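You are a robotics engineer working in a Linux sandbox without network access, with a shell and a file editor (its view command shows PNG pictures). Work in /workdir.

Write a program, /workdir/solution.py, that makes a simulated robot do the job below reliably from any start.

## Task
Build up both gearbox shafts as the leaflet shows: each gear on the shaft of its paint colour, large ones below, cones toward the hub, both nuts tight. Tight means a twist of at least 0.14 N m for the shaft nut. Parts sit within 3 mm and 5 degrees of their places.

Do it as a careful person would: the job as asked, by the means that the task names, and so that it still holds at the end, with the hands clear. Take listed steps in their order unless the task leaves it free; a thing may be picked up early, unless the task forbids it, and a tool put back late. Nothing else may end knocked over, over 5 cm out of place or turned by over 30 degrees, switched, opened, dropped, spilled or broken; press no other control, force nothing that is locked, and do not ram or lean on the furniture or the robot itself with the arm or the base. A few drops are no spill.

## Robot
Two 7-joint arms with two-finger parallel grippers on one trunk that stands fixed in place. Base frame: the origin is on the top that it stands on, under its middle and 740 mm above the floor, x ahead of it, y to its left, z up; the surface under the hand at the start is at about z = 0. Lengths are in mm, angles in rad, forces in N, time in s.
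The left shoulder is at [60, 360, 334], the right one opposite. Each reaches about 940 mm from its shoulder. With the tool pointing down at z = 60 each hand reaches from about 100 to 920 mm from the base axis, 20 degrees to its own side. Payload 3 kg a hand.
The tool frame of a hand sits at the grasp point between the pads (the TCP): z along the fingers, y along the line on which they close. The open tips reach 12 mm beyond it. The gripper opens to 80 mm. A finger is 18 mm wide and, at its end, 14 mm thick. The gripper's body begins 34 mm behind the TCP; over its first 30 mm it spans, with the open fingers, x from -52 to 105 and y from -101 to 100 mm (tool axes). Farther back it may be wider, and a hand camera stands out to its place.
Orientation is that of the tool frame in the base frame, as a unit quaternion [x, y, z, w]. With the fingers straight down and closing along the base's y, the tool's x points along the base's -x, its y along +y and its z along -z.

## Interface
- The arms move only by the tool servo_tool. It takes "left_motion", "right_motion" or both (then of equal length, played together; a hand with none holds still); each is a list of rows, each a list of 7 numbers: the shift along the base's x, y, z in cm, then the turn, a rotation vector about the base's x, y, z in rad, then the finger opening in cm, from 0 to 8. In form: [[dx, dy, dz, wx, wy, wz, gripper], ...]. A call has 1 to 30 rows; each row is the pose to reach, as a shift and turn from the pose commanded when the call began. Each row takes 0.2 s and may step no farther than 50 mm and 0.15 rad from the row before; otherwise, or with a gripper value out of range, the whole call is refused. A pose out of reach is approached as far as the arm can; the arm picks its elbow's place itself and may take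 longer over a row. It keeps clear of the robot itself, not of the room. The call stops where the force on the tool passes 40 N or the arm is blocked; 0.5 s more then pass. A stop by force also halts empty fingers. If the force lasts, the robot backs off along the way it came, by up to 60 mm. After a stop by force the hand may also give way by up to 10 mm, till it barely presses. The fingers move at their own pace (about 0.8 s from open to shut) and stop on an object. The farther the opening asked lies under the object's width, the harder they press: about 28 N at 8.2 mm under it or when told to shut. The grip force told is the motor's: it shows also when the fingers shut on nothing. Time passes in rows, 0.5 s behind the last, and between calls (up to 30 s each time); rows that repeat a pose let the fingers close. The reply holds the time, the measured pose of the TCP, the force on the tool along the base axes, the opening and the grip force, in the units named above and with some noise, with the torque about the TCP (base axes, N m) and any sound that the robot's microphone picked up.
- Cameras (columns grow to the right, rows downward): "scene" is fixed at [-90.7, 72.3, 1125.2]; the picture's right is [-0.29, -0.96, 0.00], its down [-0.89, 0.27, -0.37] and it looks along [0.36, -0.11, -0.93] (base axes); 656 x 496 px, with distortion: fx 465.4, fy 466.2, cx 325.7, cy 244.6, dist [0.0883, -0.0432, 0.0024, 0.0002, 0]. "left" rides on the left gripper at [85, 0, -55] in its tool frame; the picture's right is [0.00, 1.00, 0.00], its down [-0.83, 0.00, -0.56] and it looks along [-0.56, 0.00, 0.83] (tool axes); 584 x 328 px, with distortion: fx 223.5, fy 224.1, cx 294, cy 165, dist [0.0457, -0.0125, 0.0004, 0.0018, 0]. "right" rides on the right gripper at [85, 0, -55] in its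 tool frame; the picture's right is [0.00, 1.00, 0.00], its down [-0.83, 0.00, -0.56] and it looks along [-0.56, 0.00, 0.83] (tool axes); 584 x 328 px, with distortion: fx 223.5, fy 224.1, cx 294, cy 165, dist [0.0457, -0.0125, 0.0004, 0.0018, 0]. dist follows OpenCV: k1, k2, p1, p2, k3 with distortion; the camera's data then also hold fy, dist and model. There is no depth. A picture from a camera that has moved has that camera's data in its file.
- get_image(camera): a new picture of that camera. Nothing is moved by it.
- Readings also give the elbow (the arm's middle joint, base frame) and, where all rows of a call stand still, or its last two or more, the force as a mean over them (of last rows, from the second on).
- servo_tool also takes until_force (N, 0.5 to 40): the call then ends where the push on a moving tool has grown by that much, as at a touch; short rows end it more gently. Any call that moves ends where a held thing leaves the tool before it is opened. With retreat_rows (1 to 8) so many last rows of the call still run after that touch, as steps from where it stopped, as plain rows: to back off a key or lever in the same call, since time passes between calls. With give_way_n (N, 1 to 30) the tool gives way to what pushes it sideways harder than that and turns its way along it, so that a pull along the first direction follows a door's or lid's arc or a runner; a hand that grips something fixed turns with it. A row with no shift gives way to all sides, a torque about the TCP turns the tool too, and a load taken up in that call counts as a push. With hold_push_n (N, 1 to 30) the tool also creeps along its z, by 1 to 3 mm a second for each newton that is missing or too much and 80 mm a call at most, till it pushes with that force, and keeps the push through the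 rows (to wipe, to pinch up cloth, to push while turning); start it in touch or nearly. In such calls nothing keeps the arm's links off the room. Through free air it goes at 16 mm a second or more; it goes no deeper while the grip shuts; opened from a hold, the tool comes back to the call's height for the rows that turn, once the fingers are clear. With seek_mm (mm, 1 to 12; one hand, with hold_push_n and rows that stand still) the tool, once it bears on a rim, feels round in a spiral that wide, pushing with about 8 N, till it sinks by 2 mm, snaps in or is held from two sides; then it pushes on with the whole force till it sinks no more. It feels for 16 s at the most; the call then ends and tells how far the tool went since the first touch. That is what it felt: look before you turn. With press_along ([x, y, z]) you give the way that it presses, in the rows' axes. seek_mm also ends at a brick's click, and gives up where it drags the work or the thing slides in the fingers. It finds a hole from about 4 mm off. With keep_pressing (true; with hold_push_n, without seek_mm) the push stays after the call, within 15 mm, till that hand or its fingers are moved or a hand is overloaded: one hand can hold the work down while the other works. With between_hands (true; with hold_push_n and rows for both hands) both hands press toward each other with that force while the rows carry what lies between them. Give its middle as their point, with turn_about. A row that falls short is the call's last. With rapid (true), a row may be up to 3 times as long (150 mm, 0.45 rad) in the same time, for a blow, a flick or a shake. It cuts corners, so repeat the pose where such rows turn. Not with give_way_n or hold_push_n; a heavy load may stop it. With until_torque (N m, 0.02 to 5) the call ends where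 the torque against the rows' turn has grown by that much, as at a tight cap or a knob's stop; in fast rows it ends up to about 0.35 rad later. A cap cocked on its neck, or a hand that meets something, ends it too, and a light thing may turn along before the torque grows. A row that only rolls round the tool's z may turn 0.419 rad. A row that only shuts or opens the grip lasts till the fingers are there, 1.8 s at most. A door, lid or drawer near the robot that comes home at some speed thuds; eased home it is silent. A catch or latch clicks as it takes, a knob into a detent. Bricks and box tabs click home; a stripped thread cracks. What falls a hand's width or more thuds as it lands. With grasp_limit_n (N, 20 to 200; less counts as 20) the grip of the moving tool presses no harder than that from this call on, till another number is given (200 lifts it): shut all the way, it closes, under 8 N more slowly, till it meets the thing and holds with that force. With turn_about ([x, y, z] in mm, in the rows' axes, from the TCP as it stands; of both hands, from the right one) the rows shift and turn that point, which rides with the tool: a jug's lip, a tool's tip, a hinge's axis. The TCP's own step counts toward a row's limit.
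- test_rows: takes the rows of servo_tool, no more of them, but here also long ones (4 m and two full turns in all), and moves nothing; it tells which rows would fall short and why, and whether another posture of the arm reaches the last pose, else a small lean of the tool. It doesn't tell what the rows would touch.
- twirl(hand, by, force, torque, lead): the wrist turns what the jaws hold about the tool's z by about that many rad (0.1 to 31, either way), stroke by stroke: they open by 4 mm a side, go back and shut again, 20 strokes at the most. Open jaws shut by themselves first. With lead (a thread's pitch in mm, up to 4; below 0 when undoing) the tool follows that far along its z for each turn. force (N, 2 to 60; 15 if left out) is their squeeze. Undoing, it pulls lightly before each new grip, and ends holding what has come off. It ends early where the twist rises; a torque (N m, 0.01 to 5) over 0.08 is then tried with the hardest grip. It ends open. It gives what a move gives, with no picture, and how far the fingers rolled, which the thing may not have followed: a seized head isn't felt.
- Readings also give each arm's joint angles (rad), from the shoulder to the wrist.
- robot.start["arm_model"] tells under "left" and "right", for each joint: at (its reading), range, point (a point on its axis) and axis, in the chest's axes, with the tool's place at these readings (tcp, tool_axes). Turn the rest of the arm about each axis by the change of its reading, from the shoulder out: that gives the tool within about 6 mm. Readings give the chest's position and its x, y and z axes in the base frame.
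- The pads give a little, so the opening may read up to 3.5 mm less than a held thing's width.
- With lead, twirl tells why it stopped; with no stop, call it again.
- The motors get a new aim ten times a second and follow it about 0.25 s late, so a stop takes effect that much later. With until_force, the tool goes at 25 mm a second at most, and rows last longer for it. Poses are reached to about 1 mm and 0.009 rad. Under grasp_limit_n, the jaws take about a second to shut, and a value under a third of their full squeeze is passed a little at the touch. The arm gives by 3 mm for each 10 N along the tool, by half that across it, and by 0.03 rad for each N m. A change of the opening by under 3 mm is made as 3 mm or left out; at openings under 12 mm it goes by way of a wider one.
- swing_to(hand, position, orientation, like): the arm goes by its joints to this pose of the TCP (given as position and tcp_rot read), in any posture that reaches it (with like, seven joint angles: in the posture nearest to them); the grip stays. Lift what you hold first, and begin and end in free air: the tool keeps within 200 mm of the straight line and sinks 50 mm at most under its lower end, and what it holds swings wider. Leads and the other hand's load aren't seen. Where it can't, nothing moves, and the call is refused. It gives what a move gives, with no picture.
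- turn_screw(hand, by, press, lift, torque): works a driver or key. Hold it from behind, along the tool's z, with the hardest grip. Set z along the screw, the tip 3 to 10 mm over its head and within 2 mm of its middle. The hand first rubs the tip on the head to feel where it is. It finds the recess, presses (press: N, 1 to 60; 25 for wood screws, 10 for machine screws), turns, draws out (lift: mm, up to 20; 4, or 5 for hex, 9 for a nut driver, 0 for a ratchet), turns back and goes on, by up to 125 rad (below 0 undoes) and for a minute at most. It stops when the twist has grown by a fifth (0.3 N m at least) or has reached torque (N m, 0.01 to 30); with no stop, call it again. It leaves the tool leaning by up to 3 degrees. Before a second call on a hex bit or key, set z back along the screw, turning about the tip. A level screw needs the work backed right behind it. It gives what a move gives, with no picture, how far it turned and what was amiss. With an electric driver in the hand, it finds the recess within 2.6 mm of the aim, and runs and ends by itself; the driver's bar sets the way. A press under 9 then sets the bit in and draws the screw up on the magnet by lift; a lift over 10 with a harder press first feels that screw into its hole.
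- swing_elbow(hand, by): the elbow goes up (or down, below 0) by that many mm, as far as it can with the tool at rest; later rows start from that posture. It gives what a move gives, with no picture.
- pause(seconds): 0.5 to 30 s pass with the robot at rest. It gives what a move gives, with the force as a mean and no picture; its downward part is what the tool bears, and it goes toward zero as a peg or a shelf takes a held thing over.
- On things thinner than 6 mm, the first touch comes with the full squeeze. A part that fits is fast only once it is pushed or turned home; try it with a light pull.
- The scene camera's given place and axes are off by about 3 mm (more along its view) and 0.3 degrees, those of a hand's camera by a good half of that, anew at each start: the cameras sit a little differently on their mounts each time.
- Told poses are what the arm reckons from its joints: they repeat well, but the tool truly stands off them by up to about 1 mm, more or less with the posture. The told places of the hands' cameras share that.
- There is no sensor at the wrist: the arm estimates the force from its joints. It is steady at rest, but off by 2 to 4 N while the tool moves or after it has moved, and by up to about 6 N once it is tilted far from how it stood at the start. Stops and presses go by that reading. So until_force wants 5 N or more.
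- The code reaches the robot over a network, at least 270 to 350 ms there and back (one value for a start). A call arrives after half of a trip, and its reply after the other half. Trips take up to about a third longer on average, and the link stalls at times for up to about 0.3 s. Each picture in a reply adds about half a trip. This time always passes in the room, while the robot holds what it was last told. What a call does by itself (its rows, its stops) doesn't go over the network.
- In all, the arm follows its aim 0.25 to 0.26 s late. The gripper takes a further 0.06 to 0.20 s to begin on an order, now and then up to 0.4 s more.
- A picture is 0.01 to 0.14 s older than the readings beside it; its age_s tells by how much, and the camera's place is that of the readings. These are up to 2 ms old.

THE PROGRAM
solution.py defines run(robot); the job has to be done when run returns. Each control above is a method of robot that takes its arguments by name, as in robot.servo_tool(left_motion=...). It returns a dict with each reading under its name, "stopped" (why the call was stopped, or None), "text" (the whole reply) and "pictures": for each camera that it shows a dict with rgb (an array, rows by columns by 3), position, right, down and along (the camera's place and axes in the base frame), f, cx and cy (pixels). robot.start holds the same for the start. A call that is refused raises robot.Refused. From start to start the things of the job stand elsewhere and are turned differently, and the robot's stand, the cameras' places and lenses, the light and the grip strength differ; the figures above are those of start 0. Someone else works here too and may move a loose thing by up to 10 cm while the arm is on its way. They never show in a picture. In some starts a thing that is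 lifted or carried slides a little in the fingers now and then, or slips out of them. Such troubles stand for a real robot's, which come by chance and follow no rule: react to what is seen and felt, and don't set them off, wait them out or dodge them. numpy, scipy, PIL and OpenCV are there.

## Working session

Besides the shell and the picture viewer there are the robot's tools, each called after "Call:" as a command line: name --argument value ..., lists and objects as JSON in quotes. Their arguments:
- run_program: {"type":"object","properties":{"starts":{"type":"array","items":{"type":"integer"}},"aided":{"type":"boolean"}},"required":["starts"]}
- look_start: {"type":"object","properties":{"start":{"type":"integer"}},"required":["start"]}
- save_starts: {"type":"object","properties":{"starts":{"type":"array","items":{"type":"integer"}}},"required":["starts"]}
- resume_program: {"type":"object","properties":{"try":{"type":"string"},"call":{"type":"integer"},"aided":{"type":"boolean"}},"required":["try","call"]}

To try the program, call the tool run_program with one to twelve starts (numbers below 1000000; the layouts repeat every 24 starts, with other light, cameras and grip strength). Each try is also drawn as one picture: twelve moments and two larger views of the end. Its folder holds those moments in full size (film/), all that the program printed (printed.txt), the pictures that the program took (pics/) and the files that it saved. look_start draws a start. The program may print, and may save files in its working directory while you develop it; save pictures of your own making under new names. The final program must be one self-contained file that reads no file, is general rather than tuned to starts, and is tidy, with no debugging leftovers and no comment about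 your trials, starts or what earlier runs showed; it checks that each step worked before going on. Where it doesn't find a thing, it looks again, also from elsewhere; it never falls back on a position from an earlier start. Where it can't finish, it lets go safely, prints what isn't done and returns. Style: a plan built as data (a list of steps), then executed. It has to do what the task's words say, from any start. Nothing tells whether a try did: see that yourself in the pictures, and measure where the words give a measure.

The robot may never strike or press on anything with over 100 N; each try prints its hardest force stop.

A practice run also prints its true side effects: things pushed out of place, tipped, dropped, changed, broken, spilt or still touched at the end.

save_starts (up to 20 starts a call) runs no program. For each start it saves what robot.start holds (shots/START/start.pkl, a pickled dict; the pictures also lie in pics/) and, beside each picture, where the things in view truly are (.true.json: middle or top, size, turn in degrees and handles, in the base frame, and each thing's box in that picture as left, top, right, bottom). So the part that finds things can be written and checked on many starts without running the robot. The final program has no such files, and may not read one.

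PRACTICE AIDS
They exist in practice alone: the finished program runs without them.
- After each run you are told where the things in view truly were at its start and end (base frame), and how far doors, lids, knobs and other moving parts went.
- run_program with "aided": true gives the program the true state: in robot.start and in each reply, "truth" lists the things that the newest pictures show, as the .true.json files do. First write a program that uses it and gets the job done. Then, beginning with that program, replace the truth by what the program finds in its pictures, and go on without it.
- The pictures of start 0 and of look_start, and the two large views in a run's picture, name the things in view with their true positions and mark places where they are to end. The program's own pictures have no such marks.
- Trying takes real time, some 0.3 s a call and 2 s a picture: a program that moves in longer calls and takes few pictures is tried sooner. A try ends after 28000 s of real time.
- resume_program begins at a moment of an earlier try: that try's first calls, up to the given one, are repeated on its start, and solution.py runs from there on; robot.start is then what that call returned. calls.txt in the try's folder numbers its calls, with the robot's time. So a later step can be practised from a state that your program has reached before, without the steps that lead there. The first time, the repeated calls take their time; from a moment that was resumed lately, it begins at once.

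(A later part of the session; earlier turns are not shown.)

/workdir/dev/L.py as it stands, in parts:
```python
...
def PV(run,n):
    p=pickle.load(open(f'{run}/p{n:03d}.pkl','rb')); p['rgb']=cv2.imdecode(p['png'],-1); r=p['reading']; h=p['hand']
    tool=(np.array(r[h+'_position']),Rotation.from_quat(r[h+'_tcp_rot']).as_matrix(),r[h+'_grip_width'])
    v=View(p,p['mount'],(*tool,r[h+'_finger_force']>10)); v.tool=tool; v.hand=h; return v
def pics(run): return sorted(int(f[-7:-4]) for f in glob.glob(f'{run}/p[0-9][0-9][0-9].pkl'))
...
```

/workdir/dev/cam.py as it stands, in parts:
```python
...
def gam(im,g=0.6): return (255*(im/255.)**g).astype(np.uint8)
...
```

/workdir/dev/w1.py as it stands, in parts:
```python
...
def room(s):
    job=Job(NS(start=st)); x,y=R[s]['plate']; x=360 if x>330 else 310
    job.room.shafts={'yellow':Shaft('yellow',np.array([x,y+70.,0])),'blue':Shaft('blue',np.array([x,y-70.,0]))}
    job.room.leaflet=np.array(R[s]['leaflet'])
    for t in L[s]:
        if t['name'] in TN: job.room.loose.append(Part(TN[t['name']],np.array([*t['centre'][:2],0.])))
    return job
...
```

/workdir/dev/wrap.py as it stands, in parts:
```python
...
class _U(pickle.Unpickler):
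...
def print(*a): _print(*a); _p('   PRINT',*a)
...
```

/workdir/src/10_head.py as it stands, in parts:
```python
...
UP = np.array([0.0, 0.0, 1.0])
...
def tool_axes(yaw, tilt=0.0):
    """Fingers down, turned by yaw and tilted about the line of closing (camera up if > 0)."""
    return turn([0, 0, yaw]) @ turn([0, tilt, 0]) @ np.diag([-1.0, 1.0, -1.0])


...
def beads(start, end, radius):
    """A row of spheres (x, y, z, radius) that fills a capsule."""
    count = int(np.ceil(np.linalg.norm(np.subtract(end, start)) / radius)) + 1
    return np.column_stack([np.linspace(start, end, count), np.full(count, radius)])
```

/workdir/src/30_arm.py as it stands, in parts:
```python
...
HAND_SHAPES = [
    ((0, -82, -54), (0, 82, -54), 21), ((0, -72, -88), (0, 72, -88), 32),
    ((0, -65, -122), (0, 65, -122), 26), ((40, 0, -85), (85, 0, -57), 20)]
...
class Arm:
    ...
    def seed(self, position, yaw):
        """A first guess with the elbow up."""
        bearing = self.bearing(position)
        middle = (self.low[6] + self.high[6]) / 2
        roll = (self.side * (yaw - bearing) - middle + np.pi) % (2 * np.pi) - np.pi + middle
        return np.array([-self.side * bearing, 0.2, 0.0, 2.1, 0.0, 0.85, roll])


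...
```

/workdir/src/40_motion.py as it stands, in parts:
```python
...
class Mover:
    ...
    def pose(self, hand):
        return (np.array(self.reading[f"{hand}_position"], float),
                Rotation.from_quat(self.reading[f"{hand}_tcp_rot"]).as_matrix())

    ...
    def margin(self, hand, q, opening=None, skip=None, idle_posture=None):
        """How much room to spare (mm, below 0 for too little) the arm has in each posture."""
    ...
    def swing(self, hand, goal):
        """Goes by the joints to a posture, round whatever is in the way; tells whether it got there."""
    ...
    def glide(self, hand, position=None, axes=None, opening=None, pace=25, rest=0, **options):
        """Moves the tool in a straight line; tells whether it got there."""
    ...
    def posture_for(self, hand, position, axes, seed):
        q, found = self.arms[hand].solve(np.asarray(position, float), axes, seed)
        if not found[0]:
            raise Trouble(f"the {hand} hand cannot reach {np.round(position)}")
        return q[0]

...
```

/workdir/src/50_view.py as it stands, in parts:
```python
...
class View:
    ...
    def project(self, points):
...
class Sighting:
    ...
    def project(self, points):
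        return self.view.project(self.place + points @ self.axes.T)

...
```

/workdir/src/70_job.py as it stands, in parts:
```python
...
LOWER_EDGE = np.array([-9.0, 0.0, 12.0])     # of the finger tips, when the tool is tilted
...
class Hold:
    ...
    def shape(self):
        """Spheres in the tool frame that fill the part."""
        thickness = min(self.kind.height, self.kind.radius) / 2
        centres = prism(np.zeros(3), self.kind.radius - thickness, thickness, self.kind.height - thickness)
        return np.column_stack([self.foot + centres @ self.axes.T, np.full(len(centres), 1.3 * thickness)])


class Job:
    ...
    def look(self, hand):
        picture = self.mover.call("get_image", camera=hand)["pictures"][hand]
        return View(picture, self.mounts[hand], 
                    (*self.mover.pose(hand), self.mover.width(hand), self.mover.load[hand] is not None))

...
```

```bash
cd /workdir && cat dev/wrap.py dev/L.py dev/res.sh dev/mk.sh dev/w1.py; ls runs | tail -30
```

```text
# ======== dev instrumentation
import pickle,time,traceback
np.set_printoptions(precision=2,suppress=True,linewidth=170)
_log=open('log.txt','w'); _D={'n':0,'truth':None,'job':None}
def _p(*a): _log.write(' '.join(map(str,a))+'\n'); _log.flush()
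_call=Mover.call
def _c(self,control,**k):
    h=k.get('hand') or k.get('camera') or ('left' if 'left_motion' in k else 'right')
    try: r=_call(self,control,**k)
    except Trouble as e: _p('      !!',control,h,str(e).replace('swing_to was refused: it found no way there; nothing moved','')[:200],self.posture(h),np.array(k.get('like',[]))); _D['n']+=1; raise
    _D['n']+=1
    if control=='get_image':
        p=dict(r['pictures'][h]); p['truth']=r.get('truth'); p['reading']={a:b for a,b in self.reading.items() if a not in('pictures','truth')}; p['hand']=h
        p['mount']=_D['job'].mounts.get(h); p['png']=cv2.imencode('.png',p.pop('rgb'))[1]; pickle.dump(p,open(f"p{_D['n']:03d}.pkl",'wb')); _D['truth']=r.get('truth')
    if control=='get_image': _p(f"    {_D['n']:3d} pic",(p['position']-self.pose(h)[0])@self.pose(h)[1])
    elif h in HANDS:
        _p(f"    {_D['n']:3d} {r['t']:6.1f} {control[:6]} {h[0]}",self.pose(h)[0].round(1),np.array(r[h+'_ft_force']),r[h+'_grip_width'],*([r[h+'_wrist_torque'],r.get('fingers rolled')] if control in('twirl','pause') or 'until_torque' in k else []),(r['stopped'] or '').replace('the force on the tool changed by as much as was asked','FORCE').split('; the commanded')[0][:150],r.get('sound') or '',('\n'+r['text'][-400:]) if 'seek_mm' in k else '')
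    return r
Mover.call=_c
def _near(place,d=40):
    T=[t for t in (_D['truth'] or []) if np.linalg.norm(np.array(t['centre'][:2])-place[:2])<d]
    return [(t['name'][-9:],t['centre'],t['tilt'],t['foot_top_z']) for t in sorted(T,key=lambda t:-t['centre'][2])[:2]]
_fe=fit_edges
def fit_edges(s,trials,guess,spread):
    v,share=_fe(s,trials,guess,spread); k=s(v)
    if len(v)>2: _p('   fit',k.kind.name,v,round(share,2),k.place,_near(k.place))
    elif 'shaft' not in k.kind.name or 'nut' in k.kind.name: _p('   loc',k.kind.name,round(share,2),k.place,_near(k.place,10))
    return v,share
_cal=calibrate
def calibrate(v,s):
    m,pl,share=_cal(v,s); _p('   cal',len(v),m[:3],m[3:]*1000,*pl.values(),round(share,2)); return m,pl,share
_fp=find_parts
def find_parts(flats,*a,**k):
    r=_fp(flats,*a,**k); _p('   found',len(r),[(p.kind.name[-9:],int(p.place[0]),int(p.place[1]),round(p.fit,2)) for p in r]); return r
_bg=Mover.begin
def _b(self,ways,opening=None):
    w=_bg(self,ways,opening); _p('   way',len(ways),w.hand,round(w.merit),'yaw',round(np.degrees(np.arctan2(-w.axes[0,1],w.axes[1,1]))),'tilt',round(np.degrees(np.arccos(min(1,-w.axes[2,2])))),w.start,self.posture(w.hand)-w.start if abs(self.posture(w.hand)-w.start).max()>0.1 else ''); return w
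Mover.begin=_b
_ji=Job.__init__
def _j(self,robot): _ji(self,robot); _D['job']=self
Job.__init__=_j
_ti=Trouble.__init__
def _t(self,*a):
    _ti(self,*a)
    if 'refused' not in a[0]: _p('   TROUBLE',*a)
Trouble.__init__=_t
_plan=plan; _RESUME=None
def _state(job): return dict(reading={k:v for k,v in job.mover.reading.items() if k not in('pictures','truth')},start=_D['start'],room=job.room,mounts=job.mounts,hand=job.hand,bench=None if job.bench is None else np.packbits(job.bench))
import io
class _P(pickle.Pickler):
    def persistent_id(s,o):
        if isinstance(o,Kind): return ('kind',o.name)
        if isinstance(o,(Room,Part,Shaft)): return (type(o).__name__,o.__dict__)
class _U(pickle.Unpickler):
    def persistent_load(s,p):
        if p[0]=='kind': return [k for k in KINDS if k.name==p[1]][0]
        return globals()[p[0]](**{k:v for k,v in p[1].items() if k in globals()[p[0]].__dataclass_fields__})
def _step(i,name,action):
    def f(job,*a):
        if _RESUME and not _D.get('loaded'):
            S=_D['loaded']=_D['S']; job.room.__dict__.update(S['room'].__dict__); job.mounts=S['mounts']; job.hand=S['hand']; job.bench=np.unpackbits(S['bench'])[:len(BENCH_X)*len(BENCH_Y)].reshape(len(BENCH_X),-1)>0
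            for h in HANDS: job.mover.asked[h]=job.mover.width(h)
        _p('##',name,'call',_D['n'],round(time.process_time())); _P(open(f"s{_D['n']:03d}.pkl",'wb')).dump({**_state(job),'step':i})
        return action(job,*a)
    return f
def plan():
    P=[(n,_step(i,n,a),x) for i,(n,a,x) in enumerate(_plan())]
    return P[_D['S']['step']:_RESUME[2]] if _RESUME else P
_print=print
def print(*a): _print(*a); _p('   PRINT',*a)
_run=run
def run(robot):
    if _RESUME:
        S=_D['S']=_U(open(f'/workdir/runs/{_RESUME[0]}/s{_RESUME[1]:03d}.pkl','rb')).load(); _D['n']=_RESUME[1]
        robot.start={**S['start'],**S.get('reading',{}),**robot.start}
    _D['start']={k:v for k,v in robot.start.items() if k not in('pictures','truth')}
    try: _run(robot)
    except Exception: _p(traceback.format_exc()); print(traceback.format_exc()[-300:])
import sys,os; sys.path.insert(0,'/workdir/dev')
from cam import *
import json,time
for f in sorted(glob.glob('/workdir/src/*.py')): exec(compile(open(f).read(),f,'exec'))
np.set_printoptions(precision=2,suppress=True,linewidth=170)
TN={'ball bearing':BEARING,'brass synchro ring':RING,'synchro hub':HUB,'shaft nut':NUT,**{f'large {c} marked gear':LARGE[c] for c in LARGE},**{f'small {c} marked gear':SMALL[c] for c in SMALL}}
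def LV(path,hand=None):
    p=pickle.load(open(path,'rb')); tool=None
    if hand and 'reading' in p:
        r=p['reading']; tool=(np.array(r[hand+'_position']),Rotation.from_quat(r[hand+'_tcp_rot']).as_matrix(),r[hand+'_grip_width'])
    return View(p,tool=tool)
def survey_views(run): return [LV(f,f.split('_')[-2]) for f in sorted(glob.glob(f'{run}/survey_*_*.pkl'))]
def truth_of(vs):
    T={}
    for v in vs:
        for t in v.picture['truth']:
            T[t['name'],tuple(np.round(t['centre'][:2],-1))]=t
    return list(T.values())
from types import SimpleNamespace as NS
def draw(s,half=45,size=450,zc=None,text=''):
    v=s.view; pts,px,_=s.outline(); c=s.place+(s.kind.height/2 if zc is None else zc)*s.axes[:,2]
    u=v.project(c); d=np.linalg.norm(c-v.centre); h=half/d*v.picture['f']*1.1; k=-size/2/h
    M=np.array([[k,0,size/2-k*u[0]],[0,k,size/2-k*u[1]]])
    im=gam(cv2.warpAffine((v.rgb*(0.6+0.4*v.free[:,:,None])).astype(np.uint8)[:,:,::-1].copy(),M,(size,size),flags=cv2.INTER_CUBIC),0.7)
    for q in px: cv2.circle(im,tuple(np.round((M@[*q,1])*8).astype(int).tolist()),10,(255,0,255),-1,cv2.LINE_AA,3)
    cv2.putText(im,text,(4,16),0,0.5,(0,255,255),1)
    return im
def PV(run,n):
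    p=pickle.load(open(f'{run}/p{n:03d}.pkl','rb')); p['rgb']=cv2.imdecode(p['png'],-1); r=p['reading']; h=p['hand']
    tool=(np.array(r[h+'_position']),Rotation.from_quat(r[h+'_tcp_rot']).as_matrix(),r[h+'_grip_width'])
    v=View(p,p['mount'],(*tool,r[h+'_finger_force']>10)); v.tool=tool; v.hand=h; return v
def pics(run): return sorted(int(f[-7:-4]) for f in glob.glob(f'{run}/p[0-9][0-9][0-9].pkl'))
def held(v):
    p,R,w=v.tool
    if w>79: return None
    for t in v.picture['truth'] or []:
        if t['name'] in TN and np.linalg.norm(p-t['centre'])<25 and abs(TN[t['name']].grip_width-w)<4: return t
# usage: res.sh run call [last step]
cd /workdir; sh dev/mk.sh $4; echo "_RESUME=('$1',$2,${3:-None})" >> solution.py
cd /workdir; cat src/*.py dev/wrap.py "$@" > solution.py; python -m py_compile solution.py
from L import *
st=pickle.load(open('shots/0/start.pkl','rb')); L=json.load(open('dev/layouts.json')); R=json.load(open('dev/rooms.json')); R['22']['plate']=[305,-130]
def room(s):
    job=Job(NS(start=st)); x,y=R[s]['plate']; x=360 if x>330 else 310
    job.room.shafts={'yellow':Shaft('yellow',np.array([x,y+70.,0])),'blue':Shaft('blue',np.array([x,y-70.,0]))}
    job.room.leaflet=np.array(R[s]['leaflet'])
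    for t in L[s]:
        if t['name'] in TN: job.room.loose.append(Part(TN[t['name']],np.array([*t['centre'][:2],0.])))
    return job
if __name__=='__main__':
  import collections; C=collections.Counter()
  for s in L:
    job=room(s)
    for p in job.room.loose:
        W=job.grips(p); w=max(W,key=lambda w:w.merit,default=None)
        tilt=w and round(np.degrees(np.arccos(min(1,-w.axes[2,2])))); C[tilt]+=1
        if len(W)<12 or tilt>40 or ('large' in p.kind.name and tilt): print(s,p.kind.name,p.place[:2],len(W),*([w.hand,round(w.merit),tilt,w.start,job.mover.margin(w.hand,w.start[None],60,p,PARKED)] if w else []))
  print(C)
024_start0
025_start50
025_start51
025_start52
025_start55
025_start56
025_start57
025_start62
025_start64
025_start67
025_start68
025_start69
025_start70
026_start0
026_start73
027_start73
028_start74
028_start75
028_start76
028_start77
028_start78
028_start79
030_start74
031_start74
032_start80
032_start81
032_start82
032_start83
032_start84
032_start98
```

```bash
cd /workdir && for s in 80 81 98; do echo == $s; tail -22 runs/032_start$s/log.txt | cut -c1-220; done; ls runs/032_start83 | head -50; ls runs/032_start83/film
```

```text
== 80
   TROUBLE the right arm finds no clear way back
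Traceback (most recent call last):
  File "solution.py", line 1410, in run
    try: _run(robot)
         ~~~~^^^^^^^
  File "solution.py", line 1332, in run
    job.mover.park(hand)
    ~~~~~~~~~~~~~~^^^^^^
  File "solution.py", line 538, in park
    raise Trouble(f"the {hand} arm finds no clear way back")
<run_path>.Trouble: the right arm finds no clear way back

   PRINT , in run
    try: _run(robot)
         ~~~~^^^^^^^
  File "solution.py", line 1332, in run
    job.mover.park(hand)
    ~~~~~~~~~~~~~~^^^^^^
  File "solution.py", line 538, in park
    raise Trouble(f"the {hand} arm finds no clear way back")
<run_path>.Trouble: the right arm finds no clear way back

== 81
   TROUBLE the right arm finds no clear way back
Traceback (most recent call last):
  File "solution.py", line 1410, in run
    try: _run(robot)
         ~~~~^^^^^^^
  File "solution.py", line 1332, in run
    job.mover.park(hand)
    ~~~~~~~~~~~~~~^^^^^^
  File "solution.py", line 538, in park
    raise Trouble(f"the {hand} arm finds no clear way back")
<run_path>.Trouble: the right arm finds no clear way back

   PRINT , in run
    try: _run(robot)
         ~~~~^^^^^^^
  File "solution.py", line 1332, in run
    job.mover.park(hand)
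    ~~~~~~~~~~~~~~^^^^^^
  File "solution.py", line 538, in park
    raise Trouble(f"the {hand} arm finds no clear way back")
<run_path>.Trouble: the right arm finds no clear way back

== 98
   TROUBLE the right arm finds no clear way back
Traceback (most recent call last):
  File "solution.py", line 1410, in run
    try: _run(robot)
         ~~~~^^^^^^^
  File "solution.py", line 1332, in run
    job.mover.park(hand)
    ~~~~~~~~~~~~~~^^^^^^
  File "solution.py", line 538, in park
    raise Trouble(f"the {hand} arm finds no clear way back")
<run_path>.Trouble: the right arm finds no clear way back

   PRINT , in run
    try: _run(robot)
         ~~~~^^^^^^^
  File "solution.py", line 1332, in run
    job.mover.park(hand)
    ~~~~~~~~~~~~~~^^^^^^
  File "solution.py", line 538, in park
    raise Trouble(f"the {hand} arm finds no clear way back")
<run_path>.Trouble: the right arm finds no clear way back

calls.txt
film
film.png
log.txt
p002.pkl
p004.pkl
p006.pkl
p008.pkl
p010.pkl
p012.pkl
p016.pkl
p018.pkl
p020.pkl
p022.pkl
p027.pkl
p029.pkl
p031.pkl
p033.pkl
p035.pkl
p037.pkl
p039.pkl
p041.pkl
p043.pkl
p045.pkl
p050.pkl
p052.pkl
p054.pkl
p056.pkl
p058.pkl
p060.pkl
p062.pkl
p064.pkl
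p066.pkl
p068.pkl
p071.pkl
p077.pkl
p095.pkl
p101.pkl
p118.pkl
p124.pkl
p131.pkl
p138.pkl
p144.pkl
p150.pkl
p154.pkl
p160.pkl
p166.pkl
p170.pkl
p176.pkl
p180.pkl
00_0s.png
01_23s.png
02_83s.png
03_109s.png
04_137s.png
05_176s.png
06_251s.png
07_317s.png
08_397s.png
09_489s.png
10_673s.png
11_753s.png
```

View /workdir/start0/pics/000_scene.png

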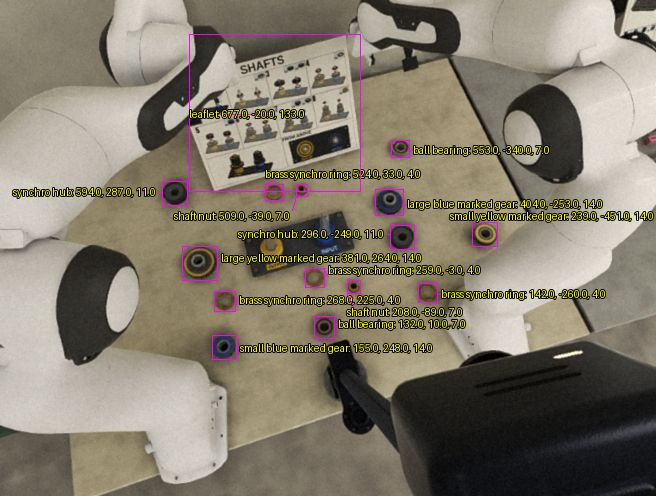

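```bash
cd /workdir && for s in 80 81 98; do echo == $s; grep -v "^  File\|^    [a-z~]\|Traceback\|PRINT ,\|^$\|<run" runs/032_start$s/log.txt | tail -32 | cut -c1-230; done
```

```text
== 80
    195  392.2 swing_ r [360.9 180.4 180.7] [ 0.4 -1.1 -4.6] 59.9   
   way 24 right 41 yaw 61 tilt 15 [ 1.06  0.52 -0.    1.7   0.    1.17 -0.  ] 
    196 pic [ 85.71   0.76 -55.44]
   fit synchro hub [-0.35  0.13  0.53  0.   -0.  ] 0.72 [360.79 180.4  158.82] [('nchro hub', [361.0, 181.0, 169.0], 1, [158.0, 181.0]), ('chro ring', [360.0, 181.0, 77.0], 0, [73.0, 81.0])]
   fit synchro hub [-0.43  0.12  0.62  0.    0.  ] 0.73 [360.74 180.31 158.92] [('nchro hub', [361.0, 181.0, 169.0], 1, [158.0, 181.0]), ('chro ring', [360.0, 181.0, 77.0], 0, [73.0, 81.0])]
    197  394.0 servo_ r [360.9 180.7 164.6] [-0.6 -0.9 -3.1] 59.9   
    198  397.0 servo_ r [360.2 180.5 109. ] [ 0.2 -4.  -1.6] 59.9   
    199  398.4 servo_ r [360.6 181.  109.1] [ 0.6 -0.7 -0.3] 75.8   
    200  399.9 servo_ r [360.8 180.5 168.1] [ 1.9 -0.8 -1. ] 75.8   
## seat that synchro hub call 200 37
    201  401.5 swing_ r [360.8 180.1 167.8] [ 0.2 -1.5 -0.2] 75.8   
   way 24 right 41 yaw 61 tilt 0 [ 1.06  0.41 -0.    1.95  0.    0.78 -0.  ] 
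    202  402.5 servo_ r [360.6 180.2 167.8] [ 0.  -1.4 -0.4] 75.8   
    203 pic [ 85.61   0.86 -55.29]
   fit synchro hub [-0.58 -0.65 77.76 -0.02 -0.01] 0.76 [359.76 179.73  77.53] [('nchro hub', [360.0, 180.0, 88.0], 0, [77.0, 99.0]), ('chro ring', [360.0, 181.0, 77.0], 0, [73.0, 81.0])]
## put a synchro hub on the blue shaft call 203 37
    204  405.1 swing_ r [321.7 110.2 266.6] [ 0.3 -2.7 -2. ] 75.8   
    205  407.2 swing_ r [ 175.  -222.7   70.4] [ 0.1  1.3 -0.2] 75.8   
   way 34 right 6 yaw 45 tilt 57 [ 0.86  0.24 -0.02  2.72  0.05  1.16  0.  ] 
    206 pic [ 85.39   0.8  -55.79]
   found 1 [('nchro hub', 154, -242, 0.87)]
   loc synchro hub 0.79 [ 154.45 -242.67    0.  ] [('nchro hub', [154.0, -243.0, 11.0], 0, [0.0, 22.0])]
    207  411.4 servo_ r [ 157.6 -239.1   21.9] [ 2.  -0.6  0.3] 75.8   
    208  413.2 servo_ r [ 157.6 -239.3   21.8] [ 1.8 -1.9 -0.4] 59.2   
    209  414.6 servo_ r [ 175.9 -222.8   70.6] [ 0.8 -0.9 -4. ] 59.2   
   TROUBLE no hand finds a clear way there
   PRINT Trying again: no hand finds a clear way there.
   TROUBLE no hand finds a clear way there
   PRINT Stopped: no hand finds a clear way there. Not done: put a synchro hub on the blue shaft
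   TROUBLE the right arm finds no clear way back
         ~~~~^^^^^^^
         ~~~~^^^^^^^
== 81
     81  171.1 servo_ r [359.6  29.3 168.3] [-1.3  0.2 -0.1] 65.5   
## seat that bearing call 81 28
     82  172.6 servo_ r [359.7  29.3 168.1] [-1.4  0.2 -0.1] 29.5   
     83  174.7 swing_ r [453.  147.9 268.3] [ 0.2  0.7 -0.7] 29.5   
     84  177.0 swing_ r [363.7  35.2 176.7] [ 1.3  2.  -1.3] 29.5   
   way 20 right 37 yaw 60 tilt 60 [ 0.96  0.73 -0.01  1.47 -0.08  1.99 -0.08] 
     85  178.0 servo_ r [363.9  35.3 176.7] [ 1.4  2.1 -1.1] 29.5   
     86  183.0 servo_ r [365.1  36.5  77. ] [ 1.   4.3 11.4] 29.5   
     87  185.1 servo_ r [364.9  37.2  69.4] [ 0.5  4.  11.9] 29.5   
     88  186.7 servo_ r [364.9  36.3  67.4] [ 1.1  3.1 16.4] 29.5   
     89  188.1 servo_ r [364.9  37.   67.4] [ 1.   3.  22.3] 29.5   
     90  189.5 servo_ r [365.1  37.9  67.4] [-0.3  2.  26.7] 29.5   
     91  191.4 servo_ r [363.6  34.2 176.7] [ 0.   3.1 -1.5] 29.5   
## put a bearing on the blue shaft call 91 28
     92  193.0 servo_ r [363.7  34.4 176.6] [ 0.1  3.3 -1.4] 65.5   
     93  195.1 swing_ r [273.6  91.2 262.1] [-0.2  1.1 -1.7] 65.5   
     94  197.4 swing_ r [ 139.9 -217.6   67.5] [-0.2  3.9  0.7] 65.5   
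   way 13 right -3 yaw 60 tilt 57 [ 1.06  0.23 -0.    2.77  0.01  1.13 -0.  ] 
     95 pic [ 84.61   0.84 -55.71]
   found 2 [('chro ring', 266, -326, 0.87), ('bearing', 126, -242, 0.84)]
   loc synchro ring 0.82 [ 267.33 -326.29    0.  ] [('chro ring', [266.0, -325.0, 4.0], 0, [0.0, 8.0])]
   loc bearing 0.89 [ 126.64 -242.08    0.  ] [('l bearing', [126.0, -242.0, 7.0], 0, [0.0, 14.0])]
     96  201.6 servo_ r [ 129.3 -238.    18.4] [0.3 3.  5.2] 65.5   
     97  203.5 servo_ r [ 129.3 -238.2   18.8] [ 2.2  2.5 -0.6] 49.5   
     98  204.9 servo_ r [ 139.6 -217.5   67.4] [ 2.7  3.4 -1.6] 49.5   
   TROUBLE no hand finds a clear way there
   PRINT Trying again: no hand finds a clear way there.
   TROUBLE no hand finds a clear way there
   PRINT Stopped: no hand finds a clear way there. Not done: put a bearing on the blue shaft
   TROUBLE the right arm finds no clear way back
         ~~~~^^^^^^^
         ~~~~^^^^^^^
== 98
    207  419.2 swing_ r [ 237.3 -816.8  368.6] [ 0.  -2.1  0.4] 61.6   
   found 11 [('shaft nut', 336, 384, 0.87), ('blue gear', 612, 224, 0.87), ('chro ring', 108, 178, 0.86), ('blue gear', 188, -354, 0.86), ('chro ring', 190, -32, 0.86), ('shaft nut', 430, -276, 0.84), ('nchro hub', 494, 52, 0.83),
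    208  428.8 swing_ r [ 218.8 -353.6   77. ] [ 4.5 -4.   1.8] 61.6   
   way 6 right -8 yaw 0 tilt 57 [ 0.03  0.18 -0.01  2.79  0.02  1.15  0.  ] 
    209 pic [ 85.45   0.64 -55.88]
   found 2 [('blue gear', 188, -352, 0.88), ('chro ring', 176, -498, 0.65)]
   loc large blue gear 0.75 [ 189.08 -353.27    0.  ] [('rked gear', [190.0, -353.0, 14.0], 0, [0.0, 27.0])]
   loc synchro ring 0.59 [ 172.96 -500.51    0.  ] [('chro ring', [174.0, -499.0, 4.0], 0, [0.0, 8.0])]
    210  433.3 servo_ r [ 194.8 -353.3   31.6] [ 1.9 -3.3  1.4] 61.6 stopped in row 3 (right hand): FORCE  
    211  434.7 servo_ r [ 218.8 -353.9   77.1] [ 3.5 -4.3  0.8] 61.6   
   way 6 right -8 yaw 0 tilt 57 [ 0.04  0.19 -0.01  2.79  0.02  1.16  0.  ] 
    212 pic [ 84.99   0.92 -55.49]
   found 2 [('blue gear', 188, -352, 0.88), ('chro ring', 176, -498, 0.65)]
   loc large blue gear 0.78 [ 189.26 -353.15    0.  ] [('rked gear', [190.0, -353.0, 14.0], 0, [0.0, 27.0])]
   loc synchro ring 0.59 [ 173.16 -500.19    0.  ] [('chro ring', [174.0, -499.0, 4.0], 0, [0.0, 8.0])]
    213  439.1 servo_ r [ 196.5 -353.2   34.4] [ 3.6 -3.2  2.8] 61.6 stopped in row 3 (right hand): FORCE  
    214  440.3 servo_ r [ 218.9 -353.7   77.4] [ 4.7 -3.5  2. ] 61.6   
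   way 6 right -8 yaw 0 tilt 57 [ 0.04  0.19 -0.01  2.79  0.02  1.16  0.  ] 
    215 pic [ 85.3    0.43 -55.39]
   found 2 [('blue gear', 188, -352, 0.88), ('chro ring', 174, -498, 0.65)]
   loc large blue gear 0.74 [ 188.89 -353.24    0.  ] [('rked gear', [190.0, -353.0, 14.0], 0, [0.0, 27.0])]
   loc synchro ring 0.63 [ 172.65 -500.51    0.  ] [('chro ring', [174.0, -499.0, 4.0], 0, [0.0, 8.0])]
    216  444.6 servo_ r [ 194.2 -353.4   30.1] [ 1.4 -4.3  9.4] 61.6   
    217  447.0 servo_ r [ 194.7 -353.3   30.6] [ 4.5 -3.5  0.8] 44.2 stopped in row 1 (right hand): the force on the tool passed its limit at 96 N (the readings are from after the stop)  
    218  449.4 servo_ r [ 219.3 -354.    77.2] [ 3.5 -2.3 -2.3] 44.2   
   TROUBLE no hand finds a clear way there
   PRINT Trying again: no hand finds a clear way there.
   TROUBLE no hand finds a clear way there
   PRINT Stopped: no hand finds a clear way there. Not done: put a large blue gear on the blue shaft
   TROUBLE the right arm finds no clear way back
         ~~~~^^^^^^^
         ~~~~^^^^^^^
```

```bash
cd /workdir && grep -n -A12 "## put a large" runs/032_start82/log.txt | cut -c1-200 | head -30; grep -n -A34 "## put a large blue" runs/032_start98/log.txt | cut -c1-220; python dev/w1.py | grep -i "large\|Counter" | cut -c1-200
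```

```text
140:## put a large yellow gear on the yellow shaft call 114 28
141-    115  245.9 servo_ l [363.8  36.  177.1] [ 0.6  1.2 -2.4] 61.6   
142-    116  247.6 swing_ l [461.   58.2 216.7] [-0.8  1.1 -2.6] 61.6   
143-    117  250.3 swing_ l [382.4 310.3  83.3] [-0.1 -0.4  0.5] 61.6   
144-   way 107 left 19 yaw 30 tilt 15 [0.11 0.03 0.02 2.82 0.37 0.51 0.3 ] 
145-    118 pic [ 86.21  -0.55 -52.99]
146-   found 3 [('llow gear', 378, 306, 0.84), ('blue gear', 480, 344, 0.72), ('nchro hub', 480, 176, 0.63)]
147-   loc large yellow gear 0.87 [377.01 305.54   0.  ] [('rked gear', [377.0, 306.0, 14.0], 0, [0.0, 27.0])]
148-   loc small blue gear 0.8 [486.89 348.69   0.  ] [('rked gear', [486.0, 349.0, 14.0], 0, [0.0, 27.0])]
149-   loc synchro hub 0.42 [482.87 171.35   0.  ] [('nchro hub', [487.0, 169.0, 11.0], 0, [0.0, 22.0])]
150-    119  254.7 servo_ l [377.7 305.9  28.7] [-2.  -0.9  0.1] 61.6   
151-    120  256.5 servo_ l [377.5 305.9  28.5] [-2.7 -0.9  0.8] 45.6   
152-    121  258.7 servo_ l [383.4 309.7  83.4] [-1.   0.7 -7.4] 45.6   
--
169:## put a large blue gear on the blue shaft call 131 30
170-    132  278.0 swing_ l [237.  817.2 368.5] [0.  0.5 0.2] 61.6   
171-    133  279.2 servo_ r [ 237.7 -816.4  368.4] [-1.5  0.3  1.7] 61.9   
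172-    134  281.6 swing_ r [ 539.4 -685.4  323.8] [ 0.  -0.3  1.3] 61.9   
173-    135  284.4 swing_ r [ 471.9 -156.    81.2] [-1.   0.1  0. ] 61.9   
174-   way 202 right 28 yaw 45 tilt 0 [ 0.46  0.25 -0.    2.54  0.    0.34 -0.33] 
175-    136 pic [ 85.2    0.89 -55.81]
176-   found 1 [('blue gear', 470, -156, 0.88)]
177-   loc large blue gear 0.87 [ 470.62 -154.96    0.  ] [('rked gear', [471.0, -155.0, 14.0], 0, [0.0, 27.0])]
178-    137  288.6 servo_ r [ 470.3 -155.6   26.9] [ 0.  -0.5  1.3] 61.9   
179-    138  290.6 servo_ r [ 470.2 -155.7   27. ] [-0.2 -0.7  1.2] 44.6   
180-    139  292.0 servo_ r [ 471.2 -156.3   82.1] [-1.7  0.9 -3. ] 44.3   
181-    140  293.5 swing_ r [517.1 -97.4 194.8] [ 0.1  0.4 -3.4] 44.3   
196:## put a large blue gear on the blue shaft call 160 54
197-    161  337.3 swing_ l [456.2 512.8 292.9] [-0.5  0.   0.4] 62.6   
198-    162  339.9 swing_ l [237.5 816.5 368.5] [0.2 0.  0.9] 62.6   
199-    163  342.1 servo_ r [ 237.3 -816.7  368.3] [-0.5 -0.8  0.3] 61.6   
200-    164  345.1 swing_ r [ 219.  -351.9   76.6] [ 6.4 -4.1  1.2] 61.6   
201-   way 6 right -8 yaw 0 tilt 57 [ 0.04  0.18 -0.01  2.79  0.03  1.15  0.  ] 
202-    165 pic [ 85.92   0.72 -55.54]
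203-   found 2 [('blue gear', 188, -354, 0.87), ('chro ring', 176, -498, 0.66)]
204-   loc large blue gear 0.73 [ 188.12 -353.66    0.  ] [('rked gear', [189.0, -353.0, 14.0], 0, [0.0, 27.0])]
205-   loc synchro ring 0.61 [ 173.01 -500.29    0.  ] [('chro ring', [174.0, -499.0, 4.0], 0, [0.0, 8.0])]
206-    166  349.6 servo_ r [ 194.4 -353.8   31.3] [ 2.4 -4.5  4.7] 61.6 stopped in row 3 (right hand): FORCE  
207-    167  351.0 servo_ r [ 218.4 -352.4   77.3] [ 2.8 -2.6  3.1] 61.6   
208-   way 6 right -8 yaw 0 tilt 57 [ 0.03  0.18 -0.01  2.79  0.02  1.15  0.  ] 
209-    168 pic [ 85.19   1.1  -55.55]
210-   found 2 [('blue gear', 188, -354, 0.87), ('chro ring', 176, -498, 0.66)]
211-   loc large blue gear 0.72 [ 188.14 -353.62    0.  ] [('rked gear', [189.0, -353.0, 14.0], 0, [0.0, 27.0])]
212-   loc synchro ring 0.58 [ 172.91 -500.47    0.  ] [('chro ring', [174.0, -499.0, 4.0], 0, [0.0, 8.0])]
213-    169  355.3 servo_ r [ 194.1 -353.4   32.5] [ 3.8 -2.4  2.4] 61.6 stopped in row 3 (right hand): the force on the tool passed its limit at 40 N (the readings are from after the stop)  
214-    170  356.7 servo_ r [ 218.6 -351.9   77.3] [ 3.8 -2.7  1.4] 61.6   
215-   way 6 right -8 yaw 0 tilt 57 [ 0.03  0.18 -0.01  2.79  0.02  1.15  0.  ] 
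216-    171 pic [ 85.05   0.8  -55.76]
217-   found 2 [('blue gear', 188, -354, 0.87), ('chro ring', 176, -498, 0.66)]
218-   loc large blue gear 0.71 [ 188.12 -353.61    0.  ] [('rked gear', [189.0, -353.0, 14.0], 0, [0.0, 27.0])]
219-   loc synchro ring 0.6 [ 172.95 -500.38    0.  ] [('chro ring', [174.0, -499.0, 4.0], 0, [0.0, 8.0])]
220-    172  361.3 servo_ r [ 193.4 -353.3   31.8] [ 2.7 -3.1  2.3] 61.6 stopped in row 3 (right hand): FORCE  
221-    173  362.7 servo_ r [ 219.4 -351.8   77.2] [ 4.1 -3.8  2.3] 61.6   
222-   way 6 right -8 yaw 0 tilt 57 [ 0.03  0.18 -0.01  2.79  0.02  1.15  0.  ] 
223-    174 pic [ 85.41   0.   -55.4 ]
224-   found 2 [('blue gear', 188, -354, 0.87), ('chro ring', 176, -498, 0.66)]
225-   loc large blue gear 0.74 [ 188.25 -353.58    0.  ] [('rked gear', [189.0, -353.0, 14.0], 0, [0.0, 27.0])]
226-   loc synchro ring 0.61 [ 173.07 -500.3     0.  ] [('chro ring', [174.0, -499.0, 4.0], 0, [0.0, 8.0])]
227-    175  367.0 servo_ r [ 194.8 -353.9   31.2] [ 3.5 -5.8 13.4] 61.6   
228-    176  368.4 servo_ r [ 219.8 -352.    77.7] [ 3.3 -4.2  3.1] 61.6   
229-   way 6 right -8 yaw 0 tilt 57 [ 0.03  0.18 -0.01  2.79  0.02  1.15  0.  ] 
230-    177 pic [ 85.13   0.35 -55.28]
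0 large yellow gear [381. 264.] 179 left 24 15 [0.29 0.08 0.   2.74 0.01 0.57 0.01] [56.44]
1 large blue gear [ 213. -197.] 92 left 17 15 [ 1.3   0.44  0.    2.32  0.    0.11 -0.01] [32.48]
2 large blue gear [ 189. -353.] 6 right -8 57 [ 0.04  0.19 -0.01  2.79  0.02  1.16  0.  ] [43.75]
3 large blue gear [ 372. -468.] 103 right 24 15 [-0.32  0.07 -0.    2.75 -0.03  0.57 -0.03] [75.97]
4 large yellow gear [324. 401.] 86 left 19 30 [-0.17  0.07 -0.01  2.75  0.06  0.84  0.03] [77.95]
5 large yellow gear [158.  63.] 102 right 22 15 [1.34 0.28 0.   2.41 0.01 0.7  0.02] [47.63]
7 large yellow gear [161. 509.] 30 left 12 45 [-0.99  0.09 -0.01  2.8   0.04  1.03  0.01] [61.66]
10 large yellow gear [377. 306.] 142 left 21 15 [0.13 0.04 0.01 2.79 0.22 0.54 0.19] [48.37]
14 large yellow gear [247. 489.] 45 left 14 30 [-0.56 -0.02  0.04  2.88 -0.19  0.79 -0.08] [37.54]
21 large blue gear [175.  56.] 117 right 22 15 [ 1.3   0.27 -0.    2.42 -0.    0.7  -0.  ] [54.35]
Counter({0: 224, 15: 48, 30: 26, 45: 16, 57: 15, 66: 2})
```

```bash
cd /workdir && cat > dev/x2.py <<'EOF'
def run(robot):
    S=_U(open('/workdir/runs/032_start98/s160.pkl','rb')).load()
    robot.start={**S['start'],**robot.start}
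    job=Job(robot); m=job.mover; h='right'; m.asked[h]=62
    p0,R=m.pose(h); R=tool_axes(0,np.radians(57))
    def probe(c,z0,R,lo=-2.5):
        base=np.array([*c,z0])-R@LOWER_EDGE
        m.glide(h,base+40*UP,R); m.glide(h,base+7*UP,R,rest=2)
        for dz in np.arange(5,lo,-1.0):
            m.glide(h,base+dz*UP,R,rest=3,pace=1)
            r=m.reading; P,A=m.pose(h)
            print(dz,'corner',(P+A@LOWER_EDGE).round(1),r[h+'_ft_force'],r[h+'_wrist_torque'],(r['stopped'] or '')[:80])
            if r['stopped'] or r[h+'_ft_force'][2]>9: break
        m.glide(h,base+40*UP,R)
    print('gear'); probe((188.5,-353.3),14,R)
    print('gear 70'); m.glide(h,opening=76); probe((188.5,-353.3),14,R)
    m.glide(h,opening=62)
    print('bench 57'); probe((262,-353),0,R)
    print('bench 45'); probe((275,-353),0,tool_axes(0,np.radians(45)))
    print('bench 30'); probe((320,-353),0,tool_axes(0,np.radians(30)))
    print('bench 15'); probe((345,-353),0,tool_axes(0,np.radians(15)))
EOF
python - <<'EOF'
import json
L=json.load(open('/workdir/dev/layouts.json'))
for t in L['2']: print(t['name'],t['centre'])
EOF
sh dev/mk.sh dev/x2.py
```

```text
ball bearing [288.0, 110.0, 7.0]
large yellow marked gear [474.0, 184.0, 14.0]
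synchro hub [495.0, 51.0, 11.0]
brass synchro ring [174.0, 272.0, 4.0]
small yellow marked gear [498.0, -157.0, 14.0]
ball bearing [217.0, -191.0, 7.0]
large blue marked gear [189.0, -353.0, 14.0]
brass synchro ring [188.0, -32.0, 4.0]
synchro hub [304.0, -339.0, 11.0]
small blue marked gear [612.0, 221.0, 14.0]
shaft nut [336.0, 383.0, 7.0]
shaft nut [430.0, -276.0, 7.0]
leaflet [696.0, -101.0, 133.0]
brass synchro ring [107.0, 177.0, 4.0]
brass synchro ring [174.0, -499.0, 4.0]
```

```bash
cd /workdir && cat > dev/x2.py <<'EOF'
def run(robot):
    S=_U(open('/workdir/runs/032_start98/s160.pkl','rb')).load()
    robot.start={**S['start'],**robot.start}
    job=Job(robot); m=job.mover; h='right'; m.asked[h]=62; job.room.__dict__.update(S['room'].__dict__)
    p0,R=m.pose(h); R=tool_axes(0,np.radians(57))
    def probe(c,z0,R,lo=-2.5):
        base=np.array([*c,z0])-R@LOWER_EDGE
        m.glide(h,base+40*UP,R); m.glide(h,base+7*UP,R,rest=2)
        for dz in np.arange(5,lo,-1.0):
            m.glide(h,base+dz*UP,R,rest=3,pace=1)
            r=m.reading; P,A=m.pose(h)
            print(dz,'corner',(P+A@LOWER_EDGE).round(1),r[h+'_ft_force'],r[h+'_wrist_torque'],(r['stopped'] or '')[:80])
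            if r['stopped'] or r[h+'_ft_force'][2]>9: break
        m.glide(h,base+40*UP,R)
    print('gear'); probe((188.5,-353.3),14,R)
    m.glide(h,m.aim[h][0]+[60,0,120])
    P=np.array([430,-200,330.])
    m.swing(h,m.posture_for(h,P,tool_axes(0),m.arms[h].seed(P,0)))
    L=np.array([430,90,300.]); A=tool_axes(np.pi/2,np.radians(60))
    q=m.posture_for('left',L,A,m.arms['left'].seed(L,np.pi/2)); print(q,m.margin('left',q[None]))
    m.swing('left',q)
    for yaw in (0,0.8,1.57):
        m.glide(h,P,tool_axes(yaw)); job.look('left')
EOF
sh dev/mk.sh dev/x2.py
```

```text
(no output)
```

Call:
resume_program --try "032_start98" --call 164 --aided true

```text
start 98: the program ran to its end; ended at 375 s after 19 calls; force stops 0; side effects: none; picture: runs/033_start98/film.png
truly, at the start (base frame, mm): ball bearing middle [288.0, 110.0, 7.0], turned 113.0 degrees; large yellow marked gear middle [474.0, 184.0, 14.0], turned 81.0 degrees; brass synchro ring middle [107.0, 177.0, 4.0], turned 26.0 degrees; synchro hub middle [495.0, 51.0, 11.0], turned 92.0 degrees; brass synchro ring middle [174.0, 272.0, 4.0], turned -149.0 degrees; small yellow marked gear middle [498.0, -157.0, 14.0], turned 26.0 degrees; ball bearing middle [217.0, -191.0, 7.0], turned 18.0 degrees; large blue marked gear middle [189.0, -353.0, 14.0], turned 121.0 degrees; brass synchro ring middle [188.0, -32.0, 4.0], turned 53.0 degrees; synchro hub middle [304.0, -339.0, 11.0], turned -159.0 degrees; brass synchro ring middle [174.0, -499.0, 4.0], turned 105.0 degrees; small blue marked gear middle [612.0, 221.0, 14.0], turned -93.0 degrees; shaft nut middle [336.0, 383.0, 7.0], turned 37.0 degrees; shaft nut middle [430.0, -276.0, 7.0], turned -70.0 degrees;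 leaflet middle [696.0, -101.0, 133.0], turned -89.0 degrees
truly, at the end (base frame, mm): large yellow marked gear middle [360.0, -20.0, 68.0], turned 105.0 degrees; brass synchro ring middle [107.0, 177.0, 4.0], turned 26.0 degrees; synchro hub middle [495.0, 51.0, 11.0], turned 92.0 degrees; brass synchro ring middle [174.0, 272.0, 4.0], turned -149.0 degrees; small yellow marked gear middle [498.0, -157.0, 14.0], turned 26.0 degrees; ball bearing middle [360.0, -160.0, 47.0], turned 90.0 degrees; large blue marked gear middle [189.0, -353.0, 14.0], turned 121.0 degrees; brass synchro ring middle [188.0, -32.0, 4.0], turned 53.0 degrees; synchro hub middle [304.0, -339.0, 11.0], turned -159.0 degrees; brass synchro ring middle [174.0, -499.0, 4.0], turned 105.0 degrees; shaft nut middle [336.0, 383.0, 7.0], turned 37.0 degrees; shaft nut middle [430.0, -276.0, 7.0], turned -70.0 degrees; leaflet middle [696.0, -101.0, 133.0], turned -89.0 degrees
gear
5.0 corner [ 188.2 -353.4   19.3] [3.0, -2.2, 1.1] [0.09, 0.17, 0.16] 
4.0 corner [ 188.4 -353.4   18.4] [3.8, -3.4, 0.5] [0.12, 0.23, 0.1] 
3.0 corner [ 188.5 -353.3   17.7] [4.3, -4.2, 3.0] [0.23, 0.02, 0.03] 
2.0 corner [ 188.5 -353.3   17.3] [3.5, -4.0, 4.3] [0.19, -0.05, 0.06] 
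1.0 corner [ 188.5 -353.6   16.6] [3.2, -3.6, 7.9] [0.23, -0.25, 0.08] 
0.0 corner [ 188.5 -353.6   16.2] [2.6, -3.7, 9.5] [0.28, -0.35, 0.06] 
[ 0.58 -0.29 -0.2   2.64  1.38  0.9   0.95] [88.98]
```

```bash
cd /workdir && cat > dev/h4.py <<'EOF'
from L import *
run='runs/033_start98'; st=pickle.load(open('shots/0/start.pkl','rb'))
ims=[]
for n in pics(run):
    v=PV(run,n); r=v.picture['reading']; p=np.array(r['right_position']); R=Rotation.from_quat(r['right_tcp_rot']).as_matrix()
    k=4; im=cv2.resize(gam(v.rgb.astype(np.uint8)[:,:,::-1].copy(),0.8),None,fx=k,fy=k,interpolation=cv2.INTER_CUBIC)
    for c in HAND_SHAPES:
        for b in beads(*c):
            w=p+R@b[:3]; u=v.project(w); d=(w-v.centre)@v.axes[:,2]
            cv2.circle(im,tuple(((u+.5)*k).astype(int).tolist()),int(k*b[3]*224/d),(255,0,255),1)
    for q in [(-52,0,-34),(-52,0,-64),(0,0,0)]:
        u=v.project(p+R@q); cv2.circle(im,tuple(((u+.5)*k).astype(int).tolist()),4,(0,0,255),-1)
    u=(v.project(p+R@[0,0,-70])*k).astype(int); x0=max(0,u[0]-330); y0=max(0,u[1]-330); ims.append(im[y0:y0+660,x0:x0+660])
h=min(i.shape[0] for i in ims)
cv2.imwrite('dev/o.png',np.hstack([i[:h] for i in ims]))
EOF
python dev/h4.py
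```

```text
(no output)
```

View /workdir/dev/o.png

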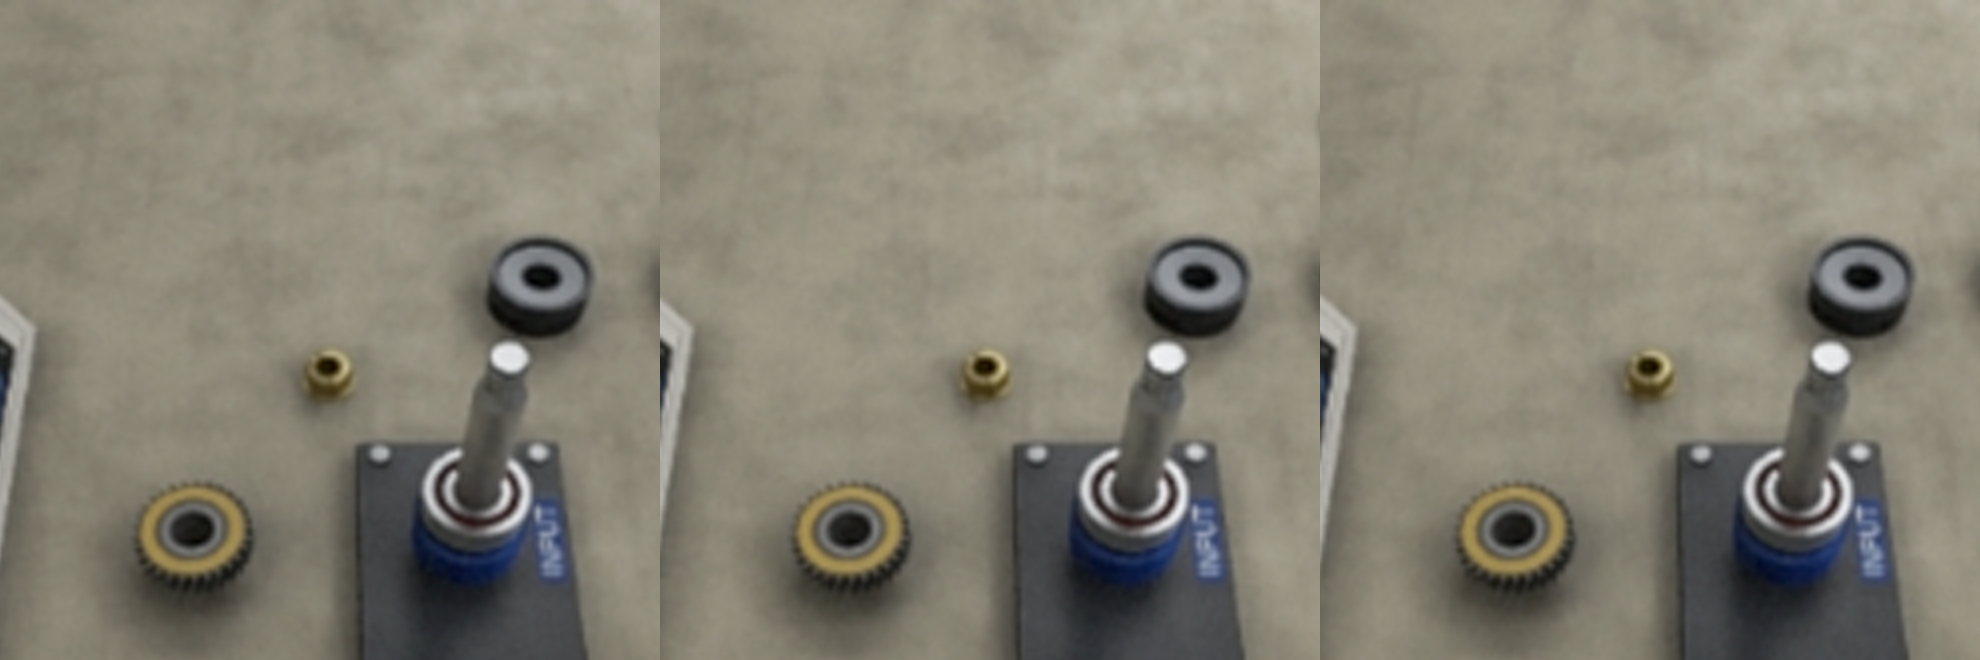

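```bash
cd /workdir && cat > dev/x2.py <<'EOF'
def run(robot):
    S=_U(open('/workdir/runs/032_start98/s160.pkl','rb')).load()
    robot.start={**S['start'],**robot.start}
    job=Job(robot); m=job.mover; h='right'; m.asked[h]=62; job.room.__dict__.update(S['room'].__dict__)
    m.glide(h,m.aim[h][0]+[60,0,120])
    P=np.array([430,-130,300.])
    m.swing(h,m.posture_for(h,P,tool_axes(0),m.arms[h].seed(P,0)))
    L=np.array([430,110,310.]); A=tool_axes(-np.pi/2,np.radians(-50))
    q=m.posture_for('left',L,A,m.arms['left'].seed(L,-np.pi/2)); print(q,m.margin('left',q[None]))
    m.swing('left',q)
    for yaw in (0,0.5,1.0):
        m.glide(h,P,tool_axes(yaw)); job.look('left')
EOF
sh dev/mk.sh dev/x2.py
```

```text
(no output)
```

Call:
resume_program --try "032_start98" --call 164 --aided true

```text
start 98: the program ran to its end; ended at 359 s after 9 calls; force stops 0; side effects: none; picture: runs/034_start98/film.png
truly, at the start (base frame, mm): ball bearing middle [288.0, 110.0, 7.0], turned 113.0 degrees; large yellow marked gear middle [474.0, 184.0, 14.0], turned 81.0 degrees; brass synchro ring middle [107.0, 177.0, 4.0], turned 26.0 degrees; synchro hub middle [495.0, 51.0, 11.0], turned 92.0 degrees; brass synchro ring middle [174.0, 272.0, 4.0], turned -149.0 degrees; small yellow marked gear middle [498.0, -157.0, 14.0], turned 26.0 degrees; ball bearing middle [217.0, -191.0, 7.0], turned 18.0 degrees; large blue marked gear middle [189.0, -353.0, 14.0], turned 121.0 degrees; brass synchro ring middle [188.0, -32.0, 4.0], turned 53.0 degrees; synchro hub middle [304.0, -339.0, 11.0], turned -159.0 degrees; brass synchro ring middle [174.0, -499.0, 4.0], turned 105.0 degrees; small blue marked gear middle [612.0, 221.0, 14.0], turned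 -93.0 degrees; shaft nut middle [336.0, 383.0, 7.0], turned 37.0 degrees; shaft nut middle [430.0, -276.0, 7.0], turned -70.0 degrees; leaflet middle [696.0, -101.0, 133.0], turned -89.0 degrees
truly, at the end (base frame, mm): large yellow marked gear middle [360.0, -20.0, 68.0], turned 105.0 degrees; brass synchro ring middle [107.0, 177.0, 4.0], turned 26.0 degrees; synchro hub middle [495.0, 51.0, 11.0], turned 92.0 degrees; brass synchro ring middle [174.0, 272.0, 4.0], turned -149.0 degrees; small yellow marked gear middle [498.0, -157.0, 14.0], turned 26.0 degrees; ball bearing middle [360.0, -160.0, 47.0], turned 90.0 degrees; large blue marked gear middle [189.0, -353.0, 14.0], turned 121.0 degrees; brass synchro ring middle [188.0, -32.0, 4.0], turned 53.0 degrees; synchro hub middle [304.0, -339.0, 11.0], turned -159.0 degrees; brass synchro ring middle [174.0, -499.0, 4.0], turned 105.0 degrees; small blue marked gear middle [612.0, 221.0, 14.0], turned -93.0 degrees; shaft nut middle [336.0, 383.0, 7.0], turned 37.0 degrees; shaft nut middle [430.0, -276.0, 7.0], turned -70.0 degrees; leaflet middle [696.0, -101.0, 133.0], turned -89.0 degrees
[ 0.55 -0.36 -0.16  2.64  1.12  0.83 -1.97] [91.74]
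```

```bash
cd /workdir && sed -i 's/033_start98/034_start98/' dev/h4.py && python dev/h4.py
```

```text
(no output)
```

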